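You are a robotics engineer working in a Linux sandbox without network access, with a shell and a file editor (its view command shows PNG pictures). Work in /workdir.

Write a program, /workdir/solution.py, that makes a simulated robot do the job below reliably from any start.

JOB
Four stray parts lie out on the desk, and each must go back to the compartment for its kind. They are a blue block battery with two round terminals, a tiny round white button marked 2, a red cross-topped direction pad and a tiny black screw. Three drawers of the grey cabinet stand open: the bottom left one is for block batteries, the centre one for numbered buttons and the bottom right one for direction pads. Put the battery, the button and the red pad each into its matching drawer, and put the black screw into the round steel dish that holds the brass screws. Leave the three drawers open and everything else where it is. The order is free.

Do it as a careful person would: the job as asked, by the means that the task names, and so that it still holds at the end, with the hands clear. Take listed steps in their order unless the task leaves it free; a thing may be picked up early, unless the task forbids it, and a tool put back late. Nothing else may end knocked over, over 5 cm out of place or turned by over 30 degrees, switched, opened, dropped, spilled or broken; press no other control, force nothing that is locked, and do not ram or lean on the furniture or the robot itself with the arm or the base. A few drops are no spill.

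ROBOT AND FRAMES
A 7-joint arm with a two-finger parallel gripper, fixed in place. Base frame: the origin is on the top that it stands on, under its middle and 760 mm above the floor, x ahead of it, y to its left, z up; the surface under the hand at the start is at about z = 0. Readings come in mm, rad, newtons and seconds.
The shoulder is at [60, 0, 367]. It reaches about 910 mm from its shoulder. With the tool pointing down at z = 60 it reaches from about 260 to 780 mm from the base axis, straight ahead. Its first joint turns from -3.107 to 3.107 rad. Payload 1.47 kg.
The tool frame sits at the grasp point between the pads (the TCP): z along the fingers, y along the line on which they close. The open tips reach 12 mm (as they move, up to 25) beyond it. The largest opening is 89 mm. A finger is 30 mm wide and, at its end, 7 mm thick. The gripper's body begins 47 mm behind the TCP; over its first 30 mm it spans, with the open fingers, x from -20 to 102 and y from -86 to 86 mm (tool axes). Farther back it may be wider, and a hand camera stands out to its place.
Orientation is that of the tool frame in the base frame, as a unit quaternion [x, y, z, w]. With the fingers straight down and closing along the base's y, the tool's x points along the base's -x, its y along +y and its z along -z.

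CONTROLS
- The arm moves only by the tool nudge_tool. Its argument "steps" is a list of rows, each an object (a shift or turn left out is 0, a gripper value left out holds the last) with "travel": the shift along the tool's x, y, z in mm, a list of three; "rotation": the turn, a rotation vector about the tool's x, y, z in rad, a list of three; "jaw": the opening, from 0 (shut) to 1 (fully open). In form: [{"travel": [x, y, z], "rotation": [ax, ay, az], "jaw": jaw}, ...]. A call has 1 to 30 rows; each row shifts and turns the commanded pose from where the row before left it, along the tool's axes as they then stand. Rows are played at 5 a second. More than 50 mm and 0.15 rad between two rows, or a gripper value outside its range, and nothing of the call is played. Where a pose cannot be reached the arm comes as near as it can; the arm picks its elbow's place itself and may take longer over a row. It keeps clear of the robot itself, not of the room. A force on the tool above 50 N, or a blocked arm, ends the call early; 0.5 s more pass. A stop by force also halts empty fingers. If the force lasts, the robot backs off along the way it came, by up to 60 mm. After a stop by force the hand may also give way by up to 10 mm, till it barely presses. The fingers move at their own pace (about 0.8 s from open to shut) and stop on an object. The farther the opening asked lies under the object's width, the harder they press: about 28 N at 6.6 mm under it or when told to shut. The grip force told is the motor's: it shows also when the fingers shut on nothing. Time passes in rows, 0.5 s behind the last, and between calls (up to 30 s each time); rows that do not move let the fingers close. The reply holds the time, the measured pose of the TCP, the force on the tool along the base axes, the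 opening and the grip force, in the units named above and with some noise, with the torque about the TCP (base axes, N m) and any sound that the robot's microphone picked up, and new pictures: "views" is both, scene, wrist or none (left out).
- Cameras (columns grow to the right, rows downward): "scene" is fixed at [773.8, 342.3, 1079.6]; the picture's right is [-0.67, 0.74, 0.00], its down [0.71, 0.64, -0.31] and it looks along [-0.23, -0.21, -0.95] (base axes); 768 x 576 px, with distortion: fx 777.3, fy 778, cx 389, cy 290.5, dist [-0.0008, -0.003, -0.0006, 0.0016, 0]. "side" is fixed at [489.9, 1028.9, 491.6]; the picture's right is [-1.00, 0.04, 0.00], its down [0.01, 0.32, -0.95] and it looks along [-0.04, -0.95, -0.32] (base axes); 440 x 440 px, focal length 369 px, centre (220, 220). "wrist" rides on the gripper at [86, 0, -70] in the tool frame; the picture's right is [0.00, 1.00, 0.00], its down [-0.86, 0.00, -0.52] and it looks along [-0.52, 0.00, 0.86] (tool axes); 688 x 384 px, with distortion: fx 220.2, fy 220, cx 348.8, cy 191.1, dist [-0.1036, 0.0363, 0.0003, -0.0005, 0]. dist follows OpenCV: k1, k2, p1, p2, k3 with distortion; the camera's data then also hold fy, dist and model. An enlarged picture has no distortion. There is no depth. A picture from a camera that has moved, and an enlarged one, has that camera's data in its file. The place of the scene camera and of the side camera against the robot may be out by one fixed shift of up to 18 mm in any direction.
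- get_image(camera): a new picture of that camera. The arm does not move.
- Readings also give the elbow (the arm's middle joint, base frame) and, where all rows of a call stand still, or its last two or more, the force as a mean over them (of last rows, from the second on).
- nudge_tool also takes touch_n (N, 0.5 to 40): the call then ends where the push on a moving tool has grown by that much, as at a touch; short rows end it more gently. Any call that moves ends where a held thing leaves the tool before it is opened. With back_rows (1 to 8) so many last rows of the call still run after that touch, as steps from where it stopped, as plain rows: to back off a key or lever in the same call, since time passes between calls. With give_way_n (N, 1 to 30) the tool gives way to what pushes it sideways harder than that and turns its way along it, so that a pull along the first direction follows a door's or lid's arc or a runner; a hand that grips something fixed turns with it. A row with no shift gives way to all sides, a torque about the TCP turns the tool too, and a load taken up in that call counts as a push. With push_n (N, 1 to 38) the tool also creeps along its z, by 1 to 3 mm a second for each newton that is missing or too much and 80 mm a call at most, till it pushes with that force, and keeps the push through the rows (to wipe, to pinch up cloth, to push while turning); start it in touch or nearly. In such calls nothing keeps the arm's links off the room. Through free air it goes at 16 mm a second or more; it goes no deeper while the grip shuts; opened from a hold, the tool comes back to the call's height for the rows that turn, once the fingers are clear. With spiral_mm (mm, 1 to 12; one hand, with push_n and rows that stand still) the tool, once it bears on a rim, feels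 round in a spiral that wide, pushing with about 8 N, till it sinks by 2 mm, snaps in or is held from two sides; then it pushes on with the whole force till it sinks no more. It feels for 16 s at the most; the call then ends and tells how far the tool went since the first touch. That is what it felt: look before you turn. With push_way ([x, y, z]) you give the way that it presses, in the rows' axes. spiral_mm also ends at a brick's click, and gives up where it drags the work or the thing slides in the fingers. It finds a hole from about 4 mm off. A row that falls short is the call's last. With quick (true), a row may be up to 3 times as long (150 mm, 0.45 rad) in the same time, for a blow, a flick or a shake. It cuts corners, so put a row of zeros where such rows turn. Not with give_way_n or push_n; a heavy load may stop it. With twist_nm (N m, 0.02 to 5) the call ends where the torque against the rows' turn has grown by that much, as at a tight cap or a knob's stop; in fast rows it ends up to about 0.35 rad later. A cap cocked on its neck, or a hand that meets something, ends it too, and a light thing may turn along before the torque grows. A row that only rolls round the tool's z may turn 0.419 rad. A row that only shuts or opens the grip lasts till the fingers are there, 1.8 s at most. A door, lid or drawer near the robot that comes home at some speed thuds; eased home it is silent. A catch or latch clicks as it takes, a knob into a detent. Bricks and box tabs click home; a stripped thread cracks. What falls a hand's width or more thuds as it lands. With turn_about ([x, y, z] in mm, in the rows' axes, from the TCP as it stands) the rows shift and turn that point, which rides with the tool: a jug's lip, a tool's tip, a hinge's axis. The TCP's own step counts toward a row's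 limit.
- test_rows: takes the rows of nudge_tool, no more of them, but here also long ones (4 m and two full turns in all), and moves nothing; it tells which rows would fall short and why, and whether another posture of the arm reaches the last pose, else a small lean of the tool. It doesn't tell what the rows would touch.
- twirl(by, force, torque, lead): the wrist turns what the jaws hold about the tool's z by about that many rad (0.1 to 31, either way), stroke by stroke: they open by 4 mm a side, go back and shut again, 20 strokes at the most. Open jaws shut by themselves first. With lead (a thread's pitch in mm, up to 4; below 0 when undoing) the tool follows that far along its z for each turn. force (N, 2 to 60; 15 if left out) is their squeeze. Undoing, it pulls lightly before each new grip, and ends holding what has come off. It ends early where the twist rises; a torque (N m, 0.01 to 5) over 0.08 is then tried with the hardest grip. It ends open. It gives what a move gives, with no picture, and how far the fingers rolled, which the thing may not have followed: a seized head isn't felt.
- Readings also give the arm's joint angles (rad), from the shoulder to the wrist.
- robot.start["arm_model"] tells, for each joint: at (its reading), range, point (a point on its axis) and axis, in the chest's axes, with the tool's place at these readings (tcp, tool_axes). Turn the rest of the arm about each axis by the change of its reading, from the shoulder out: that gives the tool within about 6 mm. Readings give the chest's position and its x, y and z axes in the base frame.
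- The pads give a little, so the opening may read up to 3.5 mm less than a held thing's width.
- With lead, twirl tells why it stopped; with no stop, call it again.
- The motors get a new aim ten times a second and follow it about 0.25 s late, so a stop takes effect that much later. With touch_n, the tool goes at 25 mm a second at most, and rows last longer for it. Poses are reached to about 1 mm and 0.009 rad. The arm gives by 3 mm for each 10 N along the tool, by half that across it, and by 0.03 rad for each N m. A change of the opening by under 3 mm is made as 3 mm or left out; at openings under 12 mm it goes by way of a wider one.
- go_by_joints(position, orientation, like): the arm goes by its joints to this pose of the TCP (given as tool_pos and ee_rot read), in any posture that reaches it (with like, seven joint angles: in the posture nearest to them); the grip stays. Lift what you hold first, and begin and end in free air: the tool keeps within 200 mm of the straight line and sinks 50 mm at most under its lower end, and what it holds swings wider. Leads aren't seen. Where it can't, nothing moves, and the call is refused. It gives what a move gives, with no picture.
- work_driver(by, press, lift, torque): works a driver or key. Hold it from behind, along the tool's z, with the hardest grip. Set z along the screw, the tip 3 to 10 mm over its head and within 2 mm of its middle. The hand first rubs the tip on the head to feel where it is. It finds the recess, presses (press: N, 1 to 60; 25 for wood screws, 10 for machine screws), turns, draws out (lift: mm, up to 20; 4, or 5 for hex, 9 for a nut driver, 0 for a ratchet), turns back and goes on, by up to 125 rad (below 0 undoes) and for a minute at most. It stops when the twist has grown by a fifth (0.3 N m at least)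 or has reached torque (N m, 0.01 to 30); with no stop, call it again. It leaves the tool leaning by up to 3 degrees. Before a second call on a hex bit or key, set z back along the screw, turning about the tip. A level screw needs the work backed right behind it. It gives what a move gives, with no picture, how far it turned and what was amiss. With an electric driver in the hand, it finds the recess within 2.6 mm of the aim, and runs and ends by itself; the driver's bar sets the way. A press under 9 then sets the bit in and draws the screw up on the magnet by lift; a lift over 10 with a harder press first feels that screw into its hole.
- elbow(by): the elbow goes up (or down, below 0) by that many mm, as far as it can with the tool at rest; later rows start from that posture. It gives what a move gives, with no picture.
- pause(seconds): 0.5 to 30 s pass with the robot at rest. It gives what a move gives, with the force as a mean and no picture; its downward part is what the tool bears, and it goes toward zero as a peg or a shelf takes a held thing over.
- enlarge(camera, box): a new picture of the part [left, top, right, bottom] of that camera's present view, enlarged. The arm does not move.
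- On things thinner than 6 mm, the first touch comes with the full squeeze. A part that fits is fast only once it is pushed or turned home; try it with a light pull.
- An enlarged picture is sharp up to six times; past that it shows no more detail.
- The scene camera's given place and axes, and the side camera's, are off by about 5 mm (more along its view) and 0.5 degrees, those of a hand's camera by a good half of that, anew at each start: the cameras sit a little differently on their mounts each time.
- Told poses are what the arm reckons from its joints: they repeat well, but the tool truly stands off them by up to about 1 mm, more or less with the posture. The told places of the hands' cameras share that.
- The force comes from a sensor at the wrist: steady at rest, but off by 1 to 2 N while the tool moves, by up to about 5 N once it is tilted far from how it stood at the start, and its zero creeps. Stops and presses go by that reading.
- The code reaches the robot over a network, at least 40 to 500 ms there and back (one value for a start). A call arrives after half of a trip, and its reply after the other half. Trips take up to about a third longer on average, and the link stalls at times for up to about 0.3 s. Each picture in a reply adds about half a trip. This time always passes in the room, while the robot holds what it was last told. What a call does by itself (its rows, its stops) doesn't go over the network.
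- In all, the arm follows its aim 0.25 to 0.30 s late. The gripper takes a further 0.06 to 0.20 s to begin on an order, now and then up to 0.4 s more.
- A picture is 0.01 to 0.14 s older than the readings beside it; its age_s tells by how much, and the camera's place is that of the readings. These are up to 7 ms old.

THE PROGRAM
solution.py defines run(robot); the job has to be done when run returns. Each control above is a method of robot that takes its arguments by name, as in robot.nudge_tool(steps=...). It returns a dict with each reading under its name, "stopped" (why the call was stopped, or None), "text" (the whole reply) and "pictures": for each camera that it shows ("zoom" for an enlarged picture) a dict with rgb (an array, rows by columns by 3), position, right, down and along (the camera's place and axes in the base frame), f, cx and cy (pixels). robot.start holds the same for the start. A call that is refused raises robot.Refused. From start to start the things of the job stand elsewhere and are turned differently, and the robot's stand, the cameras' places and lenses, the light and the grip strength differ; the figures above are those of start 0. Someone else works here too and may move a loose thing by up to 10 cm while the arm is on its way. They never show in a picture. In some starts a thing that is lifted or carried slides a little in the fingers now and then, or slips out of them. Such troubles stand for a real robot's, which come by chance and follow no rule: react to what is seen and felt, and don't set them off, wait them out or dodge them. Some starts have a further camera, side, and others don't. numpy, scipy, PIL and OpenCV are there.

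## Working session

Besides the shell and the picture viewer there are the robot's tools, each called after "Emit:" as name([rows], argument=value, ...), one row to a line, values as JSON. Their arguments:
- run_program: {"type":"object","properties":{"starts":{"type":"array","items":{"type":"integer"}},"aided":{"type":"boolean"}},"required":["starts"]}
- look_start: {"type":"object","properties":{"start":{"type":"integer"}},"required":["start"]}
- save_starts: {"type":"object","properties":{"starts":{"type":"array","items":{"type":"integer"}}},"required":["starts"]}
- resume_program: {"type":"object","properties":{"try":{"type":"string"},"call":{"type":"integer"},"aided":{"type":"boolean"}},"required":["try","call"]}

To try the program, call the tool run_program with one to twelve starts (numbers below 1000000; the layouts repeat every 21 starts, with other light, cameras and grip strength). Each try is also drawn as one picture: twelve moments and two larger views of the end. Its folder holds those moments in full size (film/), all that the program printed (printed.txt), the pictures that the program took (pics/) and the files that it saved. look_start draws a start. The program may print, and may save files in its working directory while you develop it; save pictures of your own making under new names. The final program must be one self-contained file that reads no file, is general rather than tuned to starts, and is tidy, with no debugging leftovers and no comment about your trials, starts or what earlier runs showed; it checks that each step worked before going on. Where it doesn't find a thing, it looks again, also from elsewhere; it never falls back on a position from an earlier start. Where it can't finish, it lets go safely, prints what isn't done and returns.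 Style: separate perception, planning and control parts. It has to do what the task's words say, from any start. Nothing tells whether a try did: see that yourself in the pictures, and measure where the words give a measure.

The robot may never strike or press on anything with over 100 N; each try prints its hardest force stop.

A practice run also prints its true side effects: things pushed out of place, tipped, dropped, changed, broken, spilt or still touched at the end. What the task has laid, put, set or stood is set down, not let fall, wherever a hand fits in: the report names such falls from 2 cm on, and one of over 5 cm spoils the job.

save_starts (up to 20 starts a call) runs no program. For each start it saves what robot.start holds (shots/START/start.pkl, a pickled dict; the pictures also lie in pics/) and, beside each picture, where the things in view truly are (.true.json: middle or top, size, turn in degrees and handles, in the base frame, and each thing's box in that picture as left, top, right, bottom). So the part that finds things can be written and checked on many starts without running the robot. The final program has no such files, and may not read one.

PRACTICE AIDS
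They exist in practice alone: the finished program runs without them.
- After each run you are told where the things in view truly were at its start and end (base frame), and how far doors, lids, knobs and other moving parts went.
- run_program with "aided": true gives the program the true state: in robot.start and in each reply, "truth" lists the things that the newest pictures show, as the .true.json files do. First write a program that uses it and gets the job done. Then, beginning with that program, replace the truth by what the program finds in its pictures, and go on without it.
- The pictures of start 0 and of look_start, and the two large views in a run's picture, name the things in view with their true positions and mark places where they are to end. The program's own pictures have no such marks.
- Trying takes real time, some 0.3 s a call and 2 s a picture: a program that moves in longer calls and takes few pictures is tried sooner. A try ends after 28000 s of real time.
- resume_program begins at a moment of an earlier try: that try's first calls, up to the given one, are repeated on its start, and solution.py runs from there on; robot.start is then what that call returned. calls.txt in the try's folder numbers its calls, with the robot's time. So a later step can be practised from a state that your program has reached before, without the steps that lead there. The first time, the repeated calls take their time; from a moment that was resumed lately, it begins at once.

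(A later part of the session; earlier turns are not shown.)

View /workdir/v/a.png

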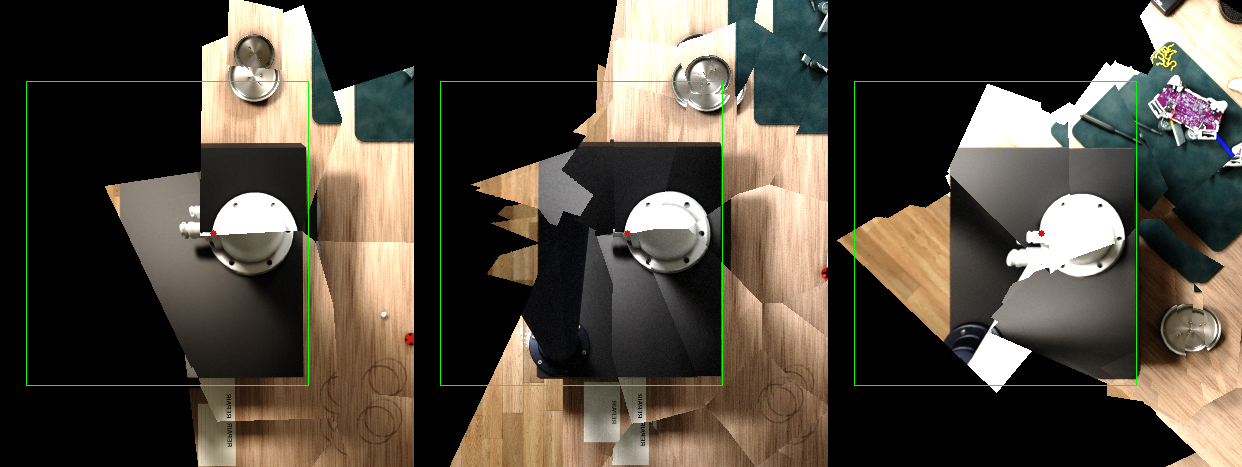

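```bash
cd /workdir && ls && wc -l src/*.py && cat build.sh
```

```text
base.py
build.sh
collect.py
drawer_views.pkl
e1.py
e2.py
e3.py
e4.py
edit.py
expl.py
expl2.py
fin.py
final_candidate1.py
final_candidate2.py
lg.sh
lib.py
meas.py
meas2.py
mont.py
mount0.npy
mounts.pkl
o0.txt
o1.txt
o2.txt
pics
probe_tail.py
resume.sh
runs
shots
slips.py
solution.py
src
src_bak1
src_bak2
src_bak3
src_bak4
src_v1
src_v2
start0
summ.py
t1.py
t10.py
t100.py
t11.py
t12.py
t13.py
t14.py
t15.py
t16.py
t17.py
t18.py
t19.py
t2.py
t20.py
t21.py
t22.py
t23.py
t24.py
t25.py
t26.py
t27.py
t28.py
t29.py
t3.py
t30.py
t31.py
t32.py
t33.py
t34.py
t35.py
t36.py
t37.py
t38.py
t4.py
t40.py
t41.py
t42.py
t43.py
t44.py
t45.py
t46.py
t47.py
t48.py
t49.py
t5.py
t50.py
t51.py
t6.py
t60.py
t61.out
t61.py
t62.out
t62.py
t63.py
t64.py
t65.py
t66.py
t67.py
t7.py
t8.py
t89.py
t9.py
t90.py
t91.py
t92.py
t93.py
t94.py
t95.py
t96.py
truth.py
v
   304 src/a_models.py
   662 src/b_perception.py
   497 src/c_planning.py
   172 src/d_control.py
   610 src/e_job.py
    65 src/z_debug.py
  2310 total
#!/bin/bash
cd /workdir
if [ "$1" = final ]; then python3 -c "
print('\n\n\n'.join(open('src/'+f).read().strip('\n') for f in ('a_models.py','b_perception.py','c_planning.py','d_control.py','e_job.py')))" > solution.py
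else cat src/[a-e]_*.py src/z_debug.py > solution.py; fi
python3 -c "import ast;ast.parse(open('solution.py').read())"; wc -l solution.py
```

```bash
cd /workdir && cat src/a_models.py
```

```text
"""Put four stray parts back: battery, button and direction pad into their drawers, screw into the dish.

Sections: models (shapes of the hand, the cabinet and the parts), perception (pictures to poses),
planning (poses to collision-free motions), control (motions to robot calls) and the job itself.
Lengths are in mm and angles in rad, in the base frame unless a name says otherwise.

A "stance" is a tool pose as six numbers: x, y, z, azimuth of the tool's x, roll of the closing line
out of the level, and tilt about the closing line (roll = tilt = 0: fingers straight down).
"""
from contextlib import suppress
from dataclasses import dataclass, field, replace
from functools import lru_cache
from itertools import islice, product

import cv2
import numpy as np
from scipy.ndimage import map_coordinates
from scipy.optimize import least_squares, minimize
from scipy.spatial.transform import Rotation

# ======================================================================================================
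# Models
# ======================================================================================================

UP = np.array([0.0, 0.0, 1.0])
CORNER_SIGNS = np.array(list(product((-1.0, 1.0), repeat=3)))

MAX_OPENING = 88.9
# The housing of the wrist joint, which stands beside the tool's axis.
WRIST_HOUSING = np.array([[[-48.0, -48.0, -48.0], [48.0, 48.0, 48.0]]])
# The edges of a finger that the hand's camera sees against the desk, as (x, out from the pad, on from the tip).
FINGER_OUTLINE = [[(13.8, 8.6, -11), (13.8, 8.6, -3.5)], [(14.7, 7, -1.5), (14.7, 2.5, -1.5)],
                  [(10, 0, -2.4), (-10, 0, -2.4)], [(-13.8, 0, -8), (-13.8, 0, -36)]]
DRAWER_PITCH, ROW_PITCH = 116.0, 77.0
DRAWER_HALF, DRAWER_WALL = 54.0, 3.0
DRAWER_FRONT, CABINET_FRONT = 75.0, -45.0
DRAWER_BOTTOM, DRAWER_FLOOR, DRAWER_RIM = 8.0, 12.0, 76.0
HANDLE_HALF, HANDLE_DEPTH, HANDLE_HEIGHT = 32.5, 16.0, 47.0
LABEL_HEIGHT = 26.0
CABINET_HALF, CABINET_TOP = 181.0, 238.0
# The cabinet stands at the desk's left end, so far from its edge (middle to edge).
DESK_EDGE = 212.0
DISH_RADIUS, DISH_RIM, DISH_FLOOR, DISH_FLOOR_RADIUS = 49.5, 24.0, 14.5, 40.0
DISH_SIZE = (2 * DISH_RADIUS, 2 * DISH_RADIUS, DISH_RIM)
# The robot's round foot, the plate on it and the arm's column.
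STAND = np.array([[[-112.0, -112.0, 0.0], [112.0, 112.0, 68.0]],
                  [[-280.0, -228.0, 68.0], [142.0, 228.0, 102.0]],
                  [[-25.0, -85.0, 102.0], [135.0, 85.0, 440.0]]])

# (column, row) of each part's drawer; columns count to the right as one faces the cabinet.
DRAWER_OF = {"battery": (-1, 0), "button": (0, 1), "pad": (1, 0)}
CENTRE_DRAWER = DRAWER_OF["button"]
# Length, width and height of each part as it normally rests; the battery's is without its terminals.
PART_SIZE = {"battery": (26.0, 17.5, 45.0), "button": (10.0, 10.0, 10.0),
             "pad": (25.0, 25.0, 8.0), "screw": (7.5, 4.0, 4.0)}
# How far over the desk the fingertips stay when they take a part; the button's flange passes under them.
TIP_HEIGHT = {"battery": 2.0, "button": 2.5, "pad": 1.0, "screw": 0.0}


class Trouble(Exception):
    """A step did not work; the message says what was noticed."""


class Dropped(Trouble):
    """The held part has left the fingers."""


class FellShort(Trouble):
    """The arm could not take on a stance from the posture that it was in."""


def unit(vector):
    return vector / np.maximum(np.linalg.norm(vector, axis=-1, keepdims=True), 1e-9)


def wrap(angle):
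    return (angle + np.pi) % (2 * np.pi) - np.pi


def heading(azimuth):
    return np.stack([np.cos(azimuth), np.sin(azimuth), np.zeros_like(azimuth)], axis=-1)


def yaw_matrix(yaw):
    return Rotation.from_rotvec([0.0, 0.0, yaw]).as_matrix()


def attitude(stance):
    """Rotation matrices of one or many stances."""
    return Rotation.from_euler("ZXY", stance[..., 3:] + [0.0, np.pi, 0.0]).as_matrix()


def to_stance(position, axes):
    return np.r_[position, np.arctan2(axes[0, 1], -axes[1, 1]), -np.arcsin(np.clip(axes[2, 1], -1, 1)),
                 np.arctan2(axes[2, 0], -axes[2, 2])]


def shifted(stance, shift):
    moved = np.array(stance, float)
    moved[..., :3] += shift
    return moved


def box(x, y, z):
    """An axis-aligned box as [lowest corner, highest corner]."""
    return np.sort(np.array([x, y, z], float).T, axis=0)


def box_corners(boxes):
    return boxes.mean(-2)[..., None, :] + CORNER_SIGNS * np.diff(boxes, axis=-2) / 2


def box_edge_points(boxes, spacing):
    points = []
    for corners in box_corners(boxes):
        for i, bit in product(range(8), (1, 2, 4)):
            if not i & bit:
                count = int(np.linalg.norm(corners[i + bit] - corners[i]) / spacing) + 2
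                points.append(np.linspace(corners[i], corners[i + bit], count))
    return np.unique(np.concatenate(points).round(1), axis=0)


def fingertip(opening):
    """How far the fingertips reach beyond the TCP: they swing on a 55 mm linkage."""
    return np.sqrt(55.0 ** 2 - (opening / 2 - 9.0) ** 2) - 29.9


def hand_boxes(opening):
    """The hand in the tool frame: fingertips, fingers, linkage, body, camera and wrist."""
    half, tip = opening / 2, fingertip(opening)
    finger = [(15.5, half, half + 7.5, 11, 0), (16, half, half + 15, 43, 8), (16, half - 2, half + 23, 50, 43),
              (16, half - 4, half + 31, 72, 50), (7.5, half + 20, half + 42, 80, 57),
              (7.5, 40, min(half + 52, 86), 95, 63)]
    boxes = [box((-x, x), (side * y0, side * y1), (tip - back, tip - front))
             for x, y0, y1, back, front in finger for side in (-1, 1)]
    boxes += [box((-26, 29), (-52, 52), (-75, -45)), box((-31, 34), (-52, 52), (-110, -75)),
              box((-39, 39), (-50, 50), (-150, -110)), box((-58, -30), (-22, 22), (-123, -82)),
              box((73, 111), (-16, 16), (-104, -67)), box((34, 75), (-6, 6), (-131, -94)),
              box((-42, 42), (-42, 42), (-295, -150))]
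    return np.array(boxes)


@dataclass
class Lens:
    """Place and axes (right, down, along) of the hand's camera in the tool frame."""
    position: np.ndarray
    axes: np.ndarray


@dataclass
class Part:
    """A loose part resting on a level surface; its length lies along yaw."""
    kind: str
    centre: np.ndarray
    yaw: float
    size: tuple
    quality: float = 1.0

    @property
    def floor(self):
        return self.centre[2] - self.size[2] / 2

    @property
    def is_round(self):
        return self.size[0] == self.size[1]

    @property
    def is_toppled(self):
        return self.size != PART_SIZE[self.kind]

    @property
    def radius(self):
        return self.size[0] / 2 if self.is_round else np.hypot(*self.size[:2]) / 2

    def lies_like(self, other):
        """Whether two measurements of a part agree well enough for one grasp to serve both."""
        turned = 0.0 if self.is_round else abs(wrap(2 * (self.yaw - other.yaw))) / 2
        apart = np.linalg.norm(self.centre - other.centre)
        return self.size == other.size and apart < (8.0 if turned < 0.25 else 5.0)

    def corners(self):
        return self.centre + (CORNER_SIGNS * self.size / 2) @ yaw_matrix(self.yaw).T


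@dataclass
class Cabinet:
    """The drawer cabinet. Its frame lies on the desk under the open centre drawer, x out of the front."""
    origin: np.ndarray
    yaw: float
    pushed_in: dict = field(default_factory=dict)

    @property
    def axes(self):
        return yaw_matrix(self.yaw)

    @property
    def outward(self):
        return heading(self.yaw)

    @property
    def rightward(self):
        return heading(self.yaw + np.pi / 2)

    def to_base(self, local):
        return np.asarray(local, float) @ self.axes.T + self.origin

    def to_local(self, point):
        return (np.asarray(point, float) - self.origin) @ self.axes

    def with_push(self, drawer, distance):
        """The cabinet with one of its open drawers slid in so far."""
        return replace(self, pushed_in={**self.pushed_in, drawer: distance})

    def front(self, drawer):
        if drawer not in DRAWER_OF.values():
            return CABINET_FRONT
        return DRAWER_FRONT - self.pushed_in.get(drawer, 0.0)

    def overhangs(self, point):
        """Whether a place on the desk lies under the centre drawer or close before it."""
        x, y, _ = self.to_local(point)
        return x < self.front(CENTRE_DRAWER) + HANDLE_DEPTH + 8 and abs(y) < DRAWER_PITCH - DRAWER_HALF

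    def drawer_under(self, point):
        """The open drawer that a point lies in or over, if any."""
        x, y, z = self.to_local(point)
        for drawer in DRAWER_OF.values():
            if x < self.front(drawer) + 30 and abs(y - drawer[0] * DRAWER_PITCH) < DRAWER_HALF:
                return drawer if z > drawer[1] * ROW_PITCH + DRAWER_FLOOR else None
        return None

    def inside(self, drawer):
        """The part of an open drawer's inside that stands out of the cabinet, in the cabinet's frame."""
        y, z, half = drawer[0] * DRAWER_PITCH, drawer[1] * ROW_PITCH, DRAWER_HALF - DRAWER_WALL
        return box((CABINET_FRONT, self.front(drawer) - DRAWER_WALL), (y - half, y + half),
                   (z + DRAWER_FLOOR, z + DRAWER_RIM))

    def boxes(self, hollow=None, held=None):
        """Solid boxes in the cabinet's frame; the drawer `hollow` is given by its walls, `held` lacks its handle."""
        boxes = [box((-215, CABINET_FRONT), (-CABINET_HALF, CABINET_HALF), (0, CABINET_TOP))]
        for drawer in product((-1, 0, 1), (0, 1, 2)):
            y, z, front = drawer[0] * DRAWER_PITCH, drawer[1] * ROW_PITCH, self.front(drawer)
            width, height = (y - DRAWER_HALF, y + DRAWER_HALF), (z + DRAWER_BOTTOM, z + DRAWER_RIM)
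            if drawer != held:
                boxes.append(box((front, front + HANDLE_DEPTH), (y - HANDLE_HALF, y + HANDLE_HALF),
                                 (z + HANDLE_HEIGHT - 5, z + HANDLE_HEIGHT + 4)))
            if drawer == hollow:
                boxes.append(box((front - DRAWER_WALL, front), width, height))
                boxes += [box((CABINET_FRONT, front), (edge, edge - side * DRAWER_WALL), height)
                          for side, edge in zip((-1, 1), width)]
            elif drawer in DRAWER_OF.values():
                boxes.append(box((CABINET_FRONT, front), width, height))
        return np.array(boxes)

    @staticmethod
    def keep_out():
        """Room left to the wall with what stands along it, and to the shelf over the cabinet."""
        return np.array([box((-900, -90), (-2000, 2000), (0, 1500)), box((-900, 15), (-2000, 2000), (560, 1500))])


class ArmModel:
    """The arm's reach, from the joint axes that the robot reports."""

    def __init__(self, start):
        model = start["arm_model"]
        chest, chest_axes = np.array(start["chest position"]), np.array(start["chest axes"])
        _, self.shoulder, _, elbow, _, wrist, _ = np.array(model["point"]) @ chest_axes + chest
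        self.upper_arm, self.forearm = np.linalg.norm(elbow - self.shoulder), np.linalg.norm(wrist - elbow)
        to_wrist = np.array(model["tool_axes"]) @ np.subtract(model["point"][5], model["tcp"])
        self.wrist_back, self.wrist_aside = -to_wrist[2], np.hypot(*to_wrist[:2])

    def elbow(self, wrist):
        """Where the elbow stands when it is upright over the line from the shoulder to the wrist."""
        offset = wrist - self.shoulder
        span = np.linalg.norm(offset, axis=-1, keepdims=True)
        raised = (self.upper_arm ** 2 + span ** 2 - self.forearm ** 2) / (2 * self.upper_arm * span)
        pitch = np.arcsin(offset[..., 2:] / span) + np.arccos(np.clip(raised, -1, 1))
        return self.shoulder + self.upper_arm * (unit(offset * [1, 1, 0]) * np.cos(pitch) + UP * np.sin(pitch))

    def wrist(self, stances):
        """Where the wrist joint would be, and how far the last joint would be turned from its middle."""
        axes = attitude(stances)
        along = axes[..., 2]
        wrist = behind = stances[..., :3] - self.wrist_back * along
        for _ in range(2):
            inward = self.elbow(wrist) - behind
            aside = unit(inward - along * (inward * along).sum(-1, keepdims=True))
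            wrist = behind + self.wrist_aside * aside
        return wrist, np.arccos(np.clip(-(aside * axes[..., 0]).sum(-1), -1, 1))

    def slack(self, stances):
        """How far stances lie within the arm's reach: 30 is at ease, and below zero is out of it.

        A steeply tilted hand may bend the wrist down or to either side, but not up: there it would turn over.
        """
        wrist, twist = self.wrist(stances)
        offset = wrist - self.shoulder
        outer = self.upper_arm + self.forearm - 4 - np.linalg.norm(offset, axis=-1)
        inner = (np.linalg.norm(offset[..., :2], axis=-1) - 145) / 4
        across = unit(np.cross(UP, offset))
        sideways, downward = ((attitude(stances)[..., 2] * way).sum(-1)
                              for way in (across, np.cross(across, unit(wrist - self.elbow(wrist)))))
        bend = downward + 0.7 * np.abs(sideways) - 0.15 + 3 * np.maximum(0.4 - np.abs(stances[..., 5]), 0)
        return np.min([outer, inner, 30 * (2.8 - twist), 100 * bend], axis=0)
```

```bash
cd /workdir && cat src/c_planning.py
```

```text
# ======================================================================================================
# Planning
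# ======================================================================================================

# Clearances kept in free travel, in the order of Room.gaps: furniture, desk, loose things, reach.
EMPTY_MARGINS = np.array([20.0, 70.0, 20.0, 0.0])
LOADED_MARGINS = np.array([16.0, 26.0, 9.0, 0.0])
HOVER, HANDLE_APPROACH, HANDLE_OPENING = 65.0, 45.0, 80.0
# The most that a part's centre may sink once it is let go, even if it then topples.
LONGEST_DROP = 46.0
# How much a tilted grasp is shunned, per rad: tilted fingertips ride up over a thing as low as the screw.
TILT_COST = {"battery": 4.0, "button": 60.0, "pad": 60.0, "screw": 250.0}
# How far a part may lean as it is let go, in rad. The flat ones settle by themselves; a battery is set down
# squarely on a face, unless the arm cannot reach so.
LEANS = {"battery": (0.07, 0.4), "button": (0.7,), "pad": (0.7,), "screw": (0.7,)}


def box_gap(positions, axes, own, others):
    """Least separation of boxes on posed frames from axis-aligned boxes; below zero where they overlap."""
    own_axes = axes.transpose(0, 2, 1)
    crossed = np.cross(own_axes[:, :, None], np.eye(3)).reshape(-1, 9, 3) + 1e-6
    normals = unit(np.concatenate([np.broadcast_to(np.eye(3), axes.shape), own_axes, crossed], axis=1))
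    own_middle = (normals @ positions[:, :, None] + normals @ axes @ own.mean(1).T).astype(np.float32)
    own_reach = (np.abs(normals @ axes) @ (own[:, 1] - own[:, 0]).T / 2).astype(np.float32)
    gaps = []
    for low, high in others:
        middle, reach = (normals @ (low + high) / 2).astype(np.float32), np.abs(normals) @ (high - low) / 2
        apart = np.abs(own_middle - middle[..., None]) - own_reach - reach.astype(np.float32)[..., None]
        gaps.append(apart.max(1).min(1))
    return np.min(gaps, axis=0)


def evolve(cost, low, high, samples, seeds, rounds):
    """Minimise a cost within bounds from many starting points; gives the ends reached, the best first.

    Each start takes random steps, whose spread it shapes after the best of its last steps.
    """
    random, low, high = np.random.default_rng(0), np.array(low, float), np.array(high, float)
    values = random.uniform(low, high, (samples, len(low)))
    costs = cost(values)
    keep = np.argsort(costs)[:seeds]
    values, costs, each = values[keep], costs[keep], np.arange(seeds)
    spreads = np.tile(np.diag((0.08 * (high - low)) ** 2), (seeds, 1, 1))
    for _ in range(rounds):
        shapes = np.linalg.cholesky(spreads + 1e-9 * np.eye(len(low)))
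        steps = random.normal(size=(seeds, 16, len(low))) @ shapes.swapaxes(1, 2)
        trials = np.clip(values[:, None] + steps, low, high)
        trial_costs = cost(trials.reshape(-1, len(low))).reshape(seeds, -1)
        ranks = trial_costs.argsort(1)
        good = np.take_along_axis(trials - values[:, None], ranks[:, :4, None], 1)
        spreads = 0.6 * spreads + 0.1 * good.swapaxes(1, 2) @ good
        better = trial_costs[each, ranks[:, 0]] < costs
        values[better], costs[better] = trials[each, ranks[:, 0]][better], trial_costs[each, ranks[:, 0]][better]
    order = np.argsort(costs)
    return values[order], costs[order]


def shortfall(values, wanted):
    return np.maximum(wanted - values, 0.0)


def distinct(items, stance_of):
    """Items in their order, without those whose stance is much like an earlier one."""
    kept = []
    for item in items:
        differences = [stance_of(item) - stance_of(other) for other in kept]
        if all(np.linalg.norm(d[:3]) + 100 * np.abs(wrap(d[3:])).sum() > 25 for d in differences):
            kept.append(item)
    return kept


@dataclass
class Load:
    """A held part: its size, and its centre and axes in the tool frame (one set, or one for each stance)."""
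    size: tuple
    centre: np.ndarray
    axes: np.ndarray

    def posed(self, stances):
        axes = attitude(stances)
        return stances[..., :3] + (axes @ self.centre[..., None])[..., 0], axes @ self.axes


@dataclass(frozen=True)
class Purchase:
    """Where the pads lie on a part: how far down from its top, and how far to one side of its middle."""
    bite: float = 19.0
    offset: float = 0.0
    cost: float = 0.0


@dataclass
class Grasp:
    """A way to take a part. It is `square` when the pads meet the part's faces, and not its edges."""
    part: Part
    purchase: Purchase
    stance: np.ndarray
    width: float
    load: Load
    square: bool
    cost: float = 0.0

    @property
    def opening(self):
        return self.width + 16.0

    @property
    def release_opening(self):
        return max(self.width + 7.0, 13.0)

    @property
    def hover(self):
        return shifted(self.stance, -HOVER * attitude(self.stance)[:, 2])


@dataclass
class Release:
    """Where to let go of a part.

    From `stance` the part would `drop` at the most, and the floor lies `height` lower. The hand may feel
    its way down by `sink` without meeting the place's contents, and should end `hang` over the floor.
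    """
    grasp: Grasp
    stance: np.ndarray
    drop: float
    height: float
    sink: float
    hang: float
    cost: float


@dataclass
class Route:
    """Stances joined by straight legs: out of where the hand is, then across to the way in at the goal.

    On the last `felt` legs the hand goes slowly and stops at a touch.
    """
    way_out: np.ndarray
    way_in: np.ndarray
    felt: int = 0

    @property
    def stances(self):
        return np.vstack([self.way_out, self.way_in])

    def with_descent(self, depth):
        """The route with a straight descent from its end as the way in."""
        return Route(self.stances[:-1], np.array([self.way_in[-1], shifted(self.way_in[-1], -depth * UP)]))


@lru_cache
def hand_shape(opening):
    boxes = hand_boxes(opening)
    return boxes, np.concatenate([box_edge_points(boxes[:2], 6.0), box_edge_points(boxes[2:], 45.0)])


@dataclass
class Room:
    """All that the hand has to keep clear of. The drawer `hollow` may be entered, and `held` taken by its handle."""
    arm: ArmModel
    cabinet: Cabinet
    clutter: tuple = ()
    hollow: tuple = None
    held: tuple = None

    def gaps(self, stances, opening, load=None):
        """For each stance the clearance from furniture, desk and loose things, and the slack in reach."""
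        cabinet = self.cabinet
        furniture = np.concatenate([cabinet.boxes(self.hollow, self.held), cabinet.keep_out()])
        bodies = [(stances[:, :3], attitude(stances), *hand_shape(round(opening))),
                  (self.arm.wrist(stances)[0], attitude(stances), WRIST_HOUSING, box_corners(WRIST_HOUSING)[0])]
        if load is not None:
            block = np.array([[-0.5], [0.5]])[None] * load.size
            bodies.append((*load.posed(stances), block, box_edge_points(block, 6.0)))
        gaps = np.full((len(stances), 4), 200.0)
        for positions, axes, boxes, outline in bodies:
            points = positions[:, None] + outline @ axes.transpose(0, 2, 1)
            fixed = np.minimum(box_gap(positions, axes, boxes, STAND),
                               box_gap(cabinet.to_local(positions), cabinet.axes.T @ axes, boxes, furniture))
            gaps[:, :2] = np.minimum(gaps[:, :2], np.c_[fixed, points[..., 2].min(1)])
            low = gaps[:, 1] < 150
            for clutter in self.clutter:
                gaps[low, 2] = np.minimum(gaps[low, 2], clutter.gap(points[low]).min(1))
        gaps[:, 3] = self.arm.slack(stances)
        return gaps

    def least_gaps(self, starts, ends, opening, load=None, count=12):
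        """The least clearances on straight legs between stances."""
        stances = np.linspace(starts, ends, count + 1, axis=1)[:, 1:]
        return self.gaps(stances.reshape(-1, 6), opening, load).reshape(len(starts), count, 4).min(1)

    def hazard(self, points, load):
        """How much worse than just over bare desk it would be to lose a load with the TCP at these points.

        It bounces the further the higher it falls from, and it may be lost for good over the desk's edge,
        on or under the robot's stand, or among other things.
        """
        height = np.maximum(points[..., 2] - np.linalg.norm(load.centre) - load.size[2] / 2, 0.0)
        to_edge = self.cabinet.to_local(points)[..., 1] + DESK_EDGE
        to_stand = np.maximum(STAND[1, 0] - points, points - STAND[1, 1])[..., :2].max(-1)
        to_things = self.clutter[0].gap(points * [1, 1, 0])
        edge, stand, things = (np.clip(1 - distance / (near + 0.7 * height), 0, 1)
                               for distance, near in ((to_edge, 70.0), (to_stand, 10.0), (to_things, 5.0)))
        return np.maximum(height - 20, 0) / 30 + (12 * edge + 6 * stand + things) * (0.5 + height / 50)

    def leg_costs(self, starts, ends, load):
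        """Length of straight legs, which with a load counts for more where it is hazardous."""
        change = ends - starts
        lengths = np.linalg.norm(change[:, :3], axis=1) + 100 * np.abs(change[:, 3:]).sum(1)
        if load is not None:
            lengths *= 1 + np.mean([self.hazard(starts[:, :3] + share * change[:, :3], load)
                                    for share in (0.125, 0.375, 0.625, 0.875)], axis=0)
        return lengths + 15 * (lengths > 0)


def plan_looks(room, lens, here, targets, eye, opening, leeway=40.0):
    """Stances that show the targets to the hand's camera from near the place `eye`, the best first."""
    cabinet, hand = room.cabinet, hand_boxes(opening)[:13] + np.array([[-4.0], [4.0]])
    walls = cabinet.boxes(room.hollow) + np.array([[1.0], [-1.0]])

    def stances(values):
        return shifted(values, -attitude(values) @ lens.position)

    def cost(values):
        poses = stances(values)
        in_tool = (targets - poses[:, None, :3]) @ attitude(poses)
        in_camera = (in_tool - lens.position) @ lens.axes
        beyond = np.abs(in_camera[..., :2]) / np.maximum(in_camera[..., 2:], 20.0) - (1.2, 0.72)
        hidden = (sight_blocked(lens.position, in_tool, hand) | sight_blocked(values[:, None, :3], targets, STAND)
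                  | sight_blocked(cabinet.to_local(values[:, None, :3]), cabinet.to_local(targets), walls))
        unsafe = shortfall(room.gaps(poses, opening), EMPTY_MARGINS + (8, 8, 8, 22)) @ (6, 6, 2, 4)
        return (unsafe + 150 * hidden.mean(1) + 400 * np.maximum(beyond, 0).sum(-1).mean(1)
                + 20 * (np.linalg.norm(values[:, :3] - eye, axis=1) / leeway) ** 2 + 20 * np.abs(values[:, 4])
                + 8 * np.abs(values[:, 5]) + 3 * np.abs(wrap(values[:, 3] - here[3])))

    reach = np.array([120.0, 120.0, 120.0, np.pi, 0.5, 0.9])
    middle = np.r_[eye, here[3], 0.0, 0.0]
    poses = stances(evolve(cost, middle - reach, middle + reach, samples=1200, seeds=10, rounds=18)[0])
    safe = (room.gaps(poses, opening) > (12, 40, -50, 0)).all(1)
    return distinct(poses[safe], lambda stance: stance)


def purchases(part):
    """A part may also be held off its middle: to keep clear of things, or to let a battery reach further down."""
    if part.is_toppled:
        return [Purchase(), Purchase(offset=-24.0, cost=5.0), Purchase(offset=24.0, cost=5.0)]
    shallow = [Purchase(bite=11.0, cost=5.0)] if part.kind == "battery" else []
    return [Purchase(), *shallow, Purchase(offset=-8.0, cost=12.0), Purchase(offset=8.0, cost=12.0)]


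def make_grasp(part, purchase, azimuth, tilt):
    """The grasp that lays the pads on the upper part of a part, with the tool turned and tilted so."""
    turn = 0.0 if part.is_round else wrap(azimuth - part.yaw)
    quarters = round(turn / (np.pi / 2))
    square = abs(turn - quarters * np.pi / 2) < 0.2
    if square:
        width, size, yaw = part.size[1 - quarters % 2], part.size, azimuth - quarters * np.pi / 2
    else:
        width = round(abs(np.sin(turn)) * part.size[0] + abs(np.cos(turn)) * part.size[1])
        size, yaw = (2 * part.radius, width, part.size[2]), azimuth
    stance = np.array([0.0, 0.0, 0.0, azimuth, 0.0, tilt])
    axes = attitude(stance)
    pad = np.array([(x, 0.0, fingertip(width) - z) for x in np.linspace(-15.5, 15.5, 17) for z in range(30)]) @ axes.T
    bite, lowest = min(part.size[2] - TIP_HEIGHT[part.kind], purchase.bite), pad[:, 2].min()
    bearing = pad[:, 2] < lowest + (bite / 3 if part.kind == "screw" else bite)
    stance[:3] = part.centre + purchase.offset * heading(azimuth) - pad[bearing].mean(0)
    stance[2] = part.floor + part.size[2] - bite - lowest
    load = Load(size, (part.centre - stance[:3]) @ axes, axes.T @ yaw_matrix(yaw))
    return Grasp(part, purchase, stance, width, load, square)


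def plan_grasps(room, part, failed=()):
    """The grasps of a part that keep clear of the furniture, the best first and those like `failed` ones last."""
    is_battery, by_opening = part.kind == "battery", {}
    tilts = range(-50, 81, 5) if is_battery else [0, -5, 5, -10, 10, -20, 20, -35, 35, -41, 41]
    for purchase, turn, tilt in product(purchases(part), range(0, 360, 15), tilts):
        if purchase.offset == 0 or (turn % (180 if part.is_toppled else 90) if is_battery else tilt) == 0:
            grasp = make_grasp(part, purchase, part.yaw + np.radians(turn), np.radians(tilt))
            by_opening.setdefault(grasp.opening, []).append(grasp)
    feasible = []
    for opening, grasps in by_opening.items():
        stances = np.array([grasp.stance for grasp in grasps])
        gaps = room.least_gaps(np.array([grasp.hover for grasp in grasps]), stances, opening, count=5)
        turns = (stances[:, 3] - part.yaw) * (not part.is_round)
        askew = np.abs(wrap(4 * turns)) / 4 + np.abs(np.sin(turns)) * (part.kind == "screw")
        repeats = sum(np.abs(wrap(stances[:, 3:] - stance[3:])).sum(1) < 0.3 for stance in failed)
        costs = (shortfall(gaps, (9, 0, 6, 25)) @ (3, 0, 2, 0.3) + shortfall(gaps[:, 2], -3) + 8 * repeats
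                 + room.arm.wrist(stances)[1] + 20 * askew + TILT_COST[part.kind] * np.abs(stances[:, 5]))
        feasible += [replace(grasp, cost=cost + grasp.purchase.cost) for grasp, cost, gap in zip(grasps, costs, gaps)
                     if gap[0] > 3 and gap[1] > -0.5 and gap[3] > 2]
    return sorted(feasible, key=lambda grasp: grasp.cost)


def plan_handle_grips(room, drawer, pushed_in):
    """Stances that hold a drawer's handle by its ends and stay clear while it slides in so far, the best first."""
    cabinet, grips = room.cabinet, []
    now = cabinet.pushed_in.get(drawer, 0.0)
    sliding = replace(room, cabinet=cabinet.with_push(drawer, max(now, pushed_in) + 12), held=drawer)
    handle = np.array([cabinet.front(drawer) + 3, drawer[0] * DRAWER_PITCH, drawer[1] * ROW_PITCH + HANDLE_HEIGHT])
    tips = box_corners(hand_boxes(2 * HANDLE_HALF)[:2]).reshape(-1, 3)
    for tilt in np.radians(np.r_[35:86:5, -35:-86:-5]):
        stance = np.array([0.0, 0.0, 0.0, cabinet.yaw + np.pi * (tilt > 0), 0.0, tilt])
        corners = tips @ attitude(stance).T @ cabinet.axes
        foremost = corners[corners[:, 0].argmin()] * [1, 0, 1]
        stance[:3] = cabinet.to_base(handle - foremost + 14.0 * (abs(tilt) / (np.pi / 2)) ** 3 * UP)
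        ends = [shifted(stance, away * cabinet.outward) for away in (now - pushed_in, HANDLE_APPROACH)]
        gaps = sliding.least_gaps(np.array([stance, stance]), np.array(ends), HANDLE_OPENING, count=6).min(0)
        if (gaps > (4, 12, 2, 2)).all():
            grips.append((shortfall(gaps, (12, 25, 15, 30)) @ (3, 1, 2, 0.5) + 10 * abs(abs(tilt) - 1.1), stance))
    return [stance for _, stance in sorted(grips, key=lambda grip: grip[0])]


def plan_releases(room, place, grasps, lean):
    """Ways to set a part down in a place with one of its grasps, leaning by up to `lean`, the best first.

    A part that is held by its edges may turn in the fingers, so it does not go into a drawer.
    """
    room, groups = replace(room, hollow=place.drawer, clutter=(place.contents,)), {}
    for grasp in grasps:
        if grasp.square or place.drawer is None:
            group = groups.setdefault((grasp.width, grasp.square, grasp.purchase), {})
            group.setdefault(round(grasp.stance[5], 2), grasp)
    releases = []
    for best_by_tilt in islice(groups.values(), 4):
        holds = sorted((hold for grasp in best_by_tilt.values() for hold in level_holds(grasp, place)),
                       key=lambda hold: hold[0])
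        releases += search_releases(room, place, holds, lean)
    return distinct(sorted(releases, key=lambda release: release.cost), lambda release: release.stance)


def level_holds(grasp, place):
    """Tilts at which a held part is level, as (tilt, grasp, cost). A toppled battery may be stood up again."""
    part, tilt = grasp.part, grasp.stance[5]
    yield tilt, grasp, grasp.cost + 15 * (part.is_toppled and place.name == "desk")
    if part.is_toppled and grasp.square and grasp.width < max(part.size):
        for upright in (tilt - np.pi / 2, tilt + np.pi / 2):
            if abs(upright) < 1.45:
                yield upright, grasp, grasp.cost + 5


def search_releases(room, place, holds, lean):
    """Optimise where to let go, over holds of one kind given as (tilt when level, grasp, cost)."""
    level_tilts, grasps, hold_costs = zip(*holds)
    centres, axes = (np.array([getattr(grasp.load, name) for grasp in grasps]) for name in ("centre", "axes"))
    size, opening, floor = grasps[0].load.size, grasps[0].release_opening, place.centre[2]
    tips = box_corners(hand_boxes(grasps[0].width)[:2]).reshape(-1, 3)
    azimuths, turn_cost = np.array([grasp.stance[3] for grasp in grasps]), 8.0 if place.name == "desk" else 0.3

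    def posed(values):
        """The stances and loads, how high the parts hang, and how far their centres could drop."""
        hold = values[:, 6].astype(int)
        load = Load(size, centres[hold], axes[hold])
        stances = np.c_[np.zeros((len(values), 3)), values[:, 3:5], values[:, 5] + np.take(level_tilts, hold)]
        middle, turn = load.posed(stances)
        half_height = np.abs(turn[:, 2]) @ size / 2
        lowest = np.minimum(middle[:, 2] - half_height, (attitude(stances)[:, 2] @ tips.T).min(1))
        stances[:, :2] = (place.spot(values[:, :2]) - middle)[:, :2]
        stances[:, 2] = floor + values[:, 2] - lowest
        height = stances[:, 2] + middle[:, 2] - floor
        return stances, load, height - half_height, height - min(size) / 2

    def cost(values):
        stances, load, hang, drop = posed(values)
        gaps, hold = room.gaps(stances, opening, load), values[:, 6].astype(int)
        return (shortfall(gaps, (7, 0, 4, 2)) @ (3, 0, 2.5, 2) + shortfall(gaps, (4.5, 0, 1.5, 30)) @ (6, 0, 6, 0.08)
                + 0.6 * hang + 0.5 * np.maximum(hang - 16, 0) + 4 * np.maximum(drop - LONGEST_DROP + 1, 0)
                + 8 * np.abs(values[:, 4:6]).sum(1) + turn_cost * np.abs(wrap(values[:, 3] - azimuths[hold]))
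                + np.take(hold_costs, hold) + np.linalg.norm(values[:, :2] / place.half, axis=1))

    values, costs = evolve(cost, [*-place.half, 0, -np.pi, -lean, -lean, 0],
                           [*place.half, LONGEST_DROP, np.pi, lean, lean, len(holds) - 1e-6], 6000, 28, 50)
    stances, _, _, drops = posed(values)
    releases = []
    for stance, drop, value, total in zip(stances, drops, values, costs):
        grasp, depths = grasps[int(value[6])], np.arange(0.0, value[2] + 4)
        gaps = room.gaps(shifted(np.tile(stance, (len(depths), 1)), -depths[:, None] * UP), opening, grasp.load)
        free = np.logical_and.accumulate((gaps[:, 2] > 1) & (gaps[:, 3] > -2))
        if free[0] and gaps[0, 0] > 4 and gaps[0, 3] > 0 and drop <= LONGEST_DROP:
            deepest = depths[np.logical_and.accumulate(free & (gaps[:, 0] > 0))][-1]
            releases.append(Release(grasp, stance, drop, value[2], depths[free][-1], value[2] - deepest, total))
    return releases


def hidden_share(lens, stance, centre):
    """How much of a dish's outline around a centre the robot's stand hides from the hand's camera at a stance."""
    outline = centre + DISH_FLOOR_RADIUS * heading(np.arange(16) * np.pi / 8)
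    return sight_blocked(stance[:3] + attitude(stance) @ lens.position, outline, STAND).mean()


def escapes(room, stance, opening, load, margins):
    """Ways from a stance out to free air, as an array of four stances each, and their costs."""
    cabinet, here = room.cabinet, room.gaps(stance[None], opening, load)[0]
    back, outward, rightward = -attitude(stance)[:, 2], cabinet.outward, cabinet.rightward
    radial, drawer = unit((stance[:3] - room.arm.shoulder) * [1, 1, 0]), cabinet.drawer_under(stance[:3])
    climb = 55.0 if drawer is None else max(drawer[1] * ROW_PITCH + DRAWER_RIM + margins[0] + 1 - here[1], 20.0)
    stages = ([0 * UP, 35 * back, 80 * back, 55 * outward + 12 * UP, 120 * outward + 15 * UP,
               *(climb * UP + 14 * heading(cabinet.yaw + np.arange(6) * np.pi / 3))],
              [rise * UP for rise in (0, 12, 22, 32, 45, 60, 80, 120, 170, 240, climb)],
              [*(away * outward for away in (0, 50, 100, 160, 240)), 70 * radial, -70 * radial,
               80 * rightward + 18 * UP, 90 * outward + 50 * rightward])
    least = np.minimum(here - (1, 0.5, 2, 1), (3, margins[1], 1, 0))
    ways, costs = stance[None, None], np.zeros(1)
    for shifts in stages:
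        ways = np.array([np.vstack([way, shifted(way[-1], shift)]) for way in ways for shift in shifts])
        gaps = room.least_gaps(ways[:, -2], ways[:, -1], opening, load, 10)
        dragged = np.linalg.norm(ways[:, -1, :2] - stance[:2], axis=1) * (ways[:, -2] == stance).all(1)
        costs = (np.repeat(costs, len(shifts)) + room.leg_costs(ways[:, -2], ways[:, -1], load)
                 + shortfall(gaps, margins) @ (25, 0, 15, 0) + 2 * dragged * (load is not None))
        fit = (gaps >= least).all(1)
        ways, costs = ways[fit], costs[fit]
    order = np.argsort(costs)
    order = order[(room.gaps(ways[order, -1], opening, load) >= margins).all(1)]
    _, first = np.unique(ways[order, -1, :3] // 25, axis=0, return_index=True)
    keep = order[np.sort(first)][:50]
    return ways[keep], costs[keep]


def with_feet(room, ways, costs, opening, load, margins):
    """Ways with a fifth stance: their end once more, or for a load also the lowest free stance under their end."""
    ends = ways[:, -1]
    if load is None or not len(ways):
        return np.concatenate([ways, ends[:, None]], axis=1), costs
    lowest = shifted(ends, (margins[1] + 3 - room.gaps(ends, opening, load)[:, 1:2]) * UP)
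    descents = np.linspace(ends, lowest, 12, axis=1)
    free = (room.gaps(descents.reshape(-1, 6), opening, load) >= margins).all(1).reshape(len(ends), -1)
    feet = descents[np.arange(len(ends)), np.logical_and.accumulate(free, axis=1).sum(1) - 1]
    lower = feet[:, 2] < ends[:, 2] - 25
    ways, feet = np.concatenate([ways, ways[lower]]), np.concatenate([ends, feet[lower]])
    costs = np.r_[costs, costs[lower]] + room.leg_costs(feet, ways[:, -1], load)
    return np.concatenate([ways, feet[:, None]], axis=1), costs


def plan_routes(room, start, goal, opening, load=None):
    """Routes between two stances, the best first. Halfway they may bulge in or out, and stand the tool upright.

    A load may keep low and climb only before its goal. A tool that lies nearly level is not swung far round:
    the wrist would turn over.
    """
    margins = EMPTY_MARGINS if load is None else LOADED_MARGINS
    goal = np.r_[goal[:3], start[3] + wrap(goal[3] - start[3]), goal[4:]]
    outs, out_costs = escapes(room, start, opening, load, margins)
    ins, in_costs = with_feet(room, *escapes(room, goal, opening, load, margins), opening, load, margins)
    other_way = np.array([0, 0, 0, -2 * np.pi * np.sign(goal[3] - start[3]), 0, 0])
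    tilt = min(abs(start[5]), abs(goal[5]))
    options = np.indices((len(outs), len(ins), 2, 3 if load is None else 5, 1 + (tilt > 0.3))).reshape(5, -1).T
    first, last = outs[options[:, 0], -1], ins[options[:, 1], -1] + options[:, 2:3] * other_way
    middle = (first + last) / 2
    radii = [np.linalg.norm(stances[:, :2] - room.arm.shoulder[:2], axis=1) for stances in (first, last, middle)]
    bulge = np.choose(options[:, 3], [0.0, (radii[0] + radii[1]) / 2 - radii[2] + 30, -90.0, 85.0, 140.0])
    middle[:, :2] += bulge[:, None] * unit(middle[:, :2] - room.arm.shoulder[:2])
    middle[:, 5] *= 1 - options[:, 4]
    costs = (out_costs[options[:, 0]] + in_costs[options[:, 1]] + 20 * (options[:, 3] > 0)
             + room.leg_costs(first, middle, load) + room.leg_costs(middle, last, load))
    order = np.argsort(costs)
    order = order[(np.abs(middle[order, 5]) < 1.0) | (np.abs(last - first)[order, 3] < 1.2)][:12000]
    order = order[room.arm.slack(middle[order]) > 0] if len(order) else order
    for batch in np.split(order, [10, 60, *range(200, 5000, 200)])[:-1]:
        for (samples, most), (starts, ends) in product(((8, None), (32, 12)), ((first, middle), (middle, last))):
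            batch = batch[:most]
            if len(batch):
                batch = batch[crossable(room, starts[batch], ends[batch], opening, load, margins, samples)]
        for index in batch:
            leaving, entering, spin, *detour = options[index]
            way_in = ins[entering, ::-1] + spin * other_way
            halfway, foot = [middle[index]] * any(detour), [way_in[0]] * bool((way_in[0] != way_in[1]).any())
            yield Route(without_repeats(np.vstack([outs[leaving], *halfway, *foot])), without_repeats(way_in[1:]))


def without_repeats(stances):
    return stances[np.r_[True, np.diff(stances, axis=0).any(1)]]


def crossable(room, starts, ends, opening, load, margins, samples):
    """Which legs keep the margins, and never take a load over a drawer that is not its own."""
    fit = (room.least_gaps(starts, ends, opening, load, samples) >= margins).all(1)
    if load is not None:
        x, y, _ = np.moveaxis(room.cabinet.to_local(load.posed(np.linspace(starts, ends, 12).reshape(-1, 6))[0]), -1, 0)
        for drawer in set(DRAWER_OF.values()) - {room.hollow}:
            over = (x < room.cabinet.front(drawer) + 12) & (np.abs(y - drawer[0] * DRAWER_PITCH) < DRAWER_HALF)
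            fit &= ~over.reshape(12, -1).any(0)
    return fit


def with_felt_end(room, route, opening, load):
    """The route with its way in divided where it gets tight or nears its end: from there on it has to be felt."""
    way_in = route.way_in
    for leg in range(len(way_in) - 1):
        stances = np.linspace(way_in[leg], way_in[leg + 1], 20)
        far = np.linalg.norm(stances[:, :3] - way_in[-1, :3], axis=1) > 16
        free = far & (room.gaps(stances, opening, load) >= (9, 0, 9, -np.inf)).all(1)
        if not free.all():
            divide = stances[max(free.argmin() - 1, 0)]
            felt = len(way_in) - leg - 1
            if np.linalg.norm(divide[:3] - way_in[leg, :3]) > 15:
                way_in = np.insert(way_in, leg + 1, divide, axis=0)
            return Route(route.way_out, way_in, felt)
    return route
```

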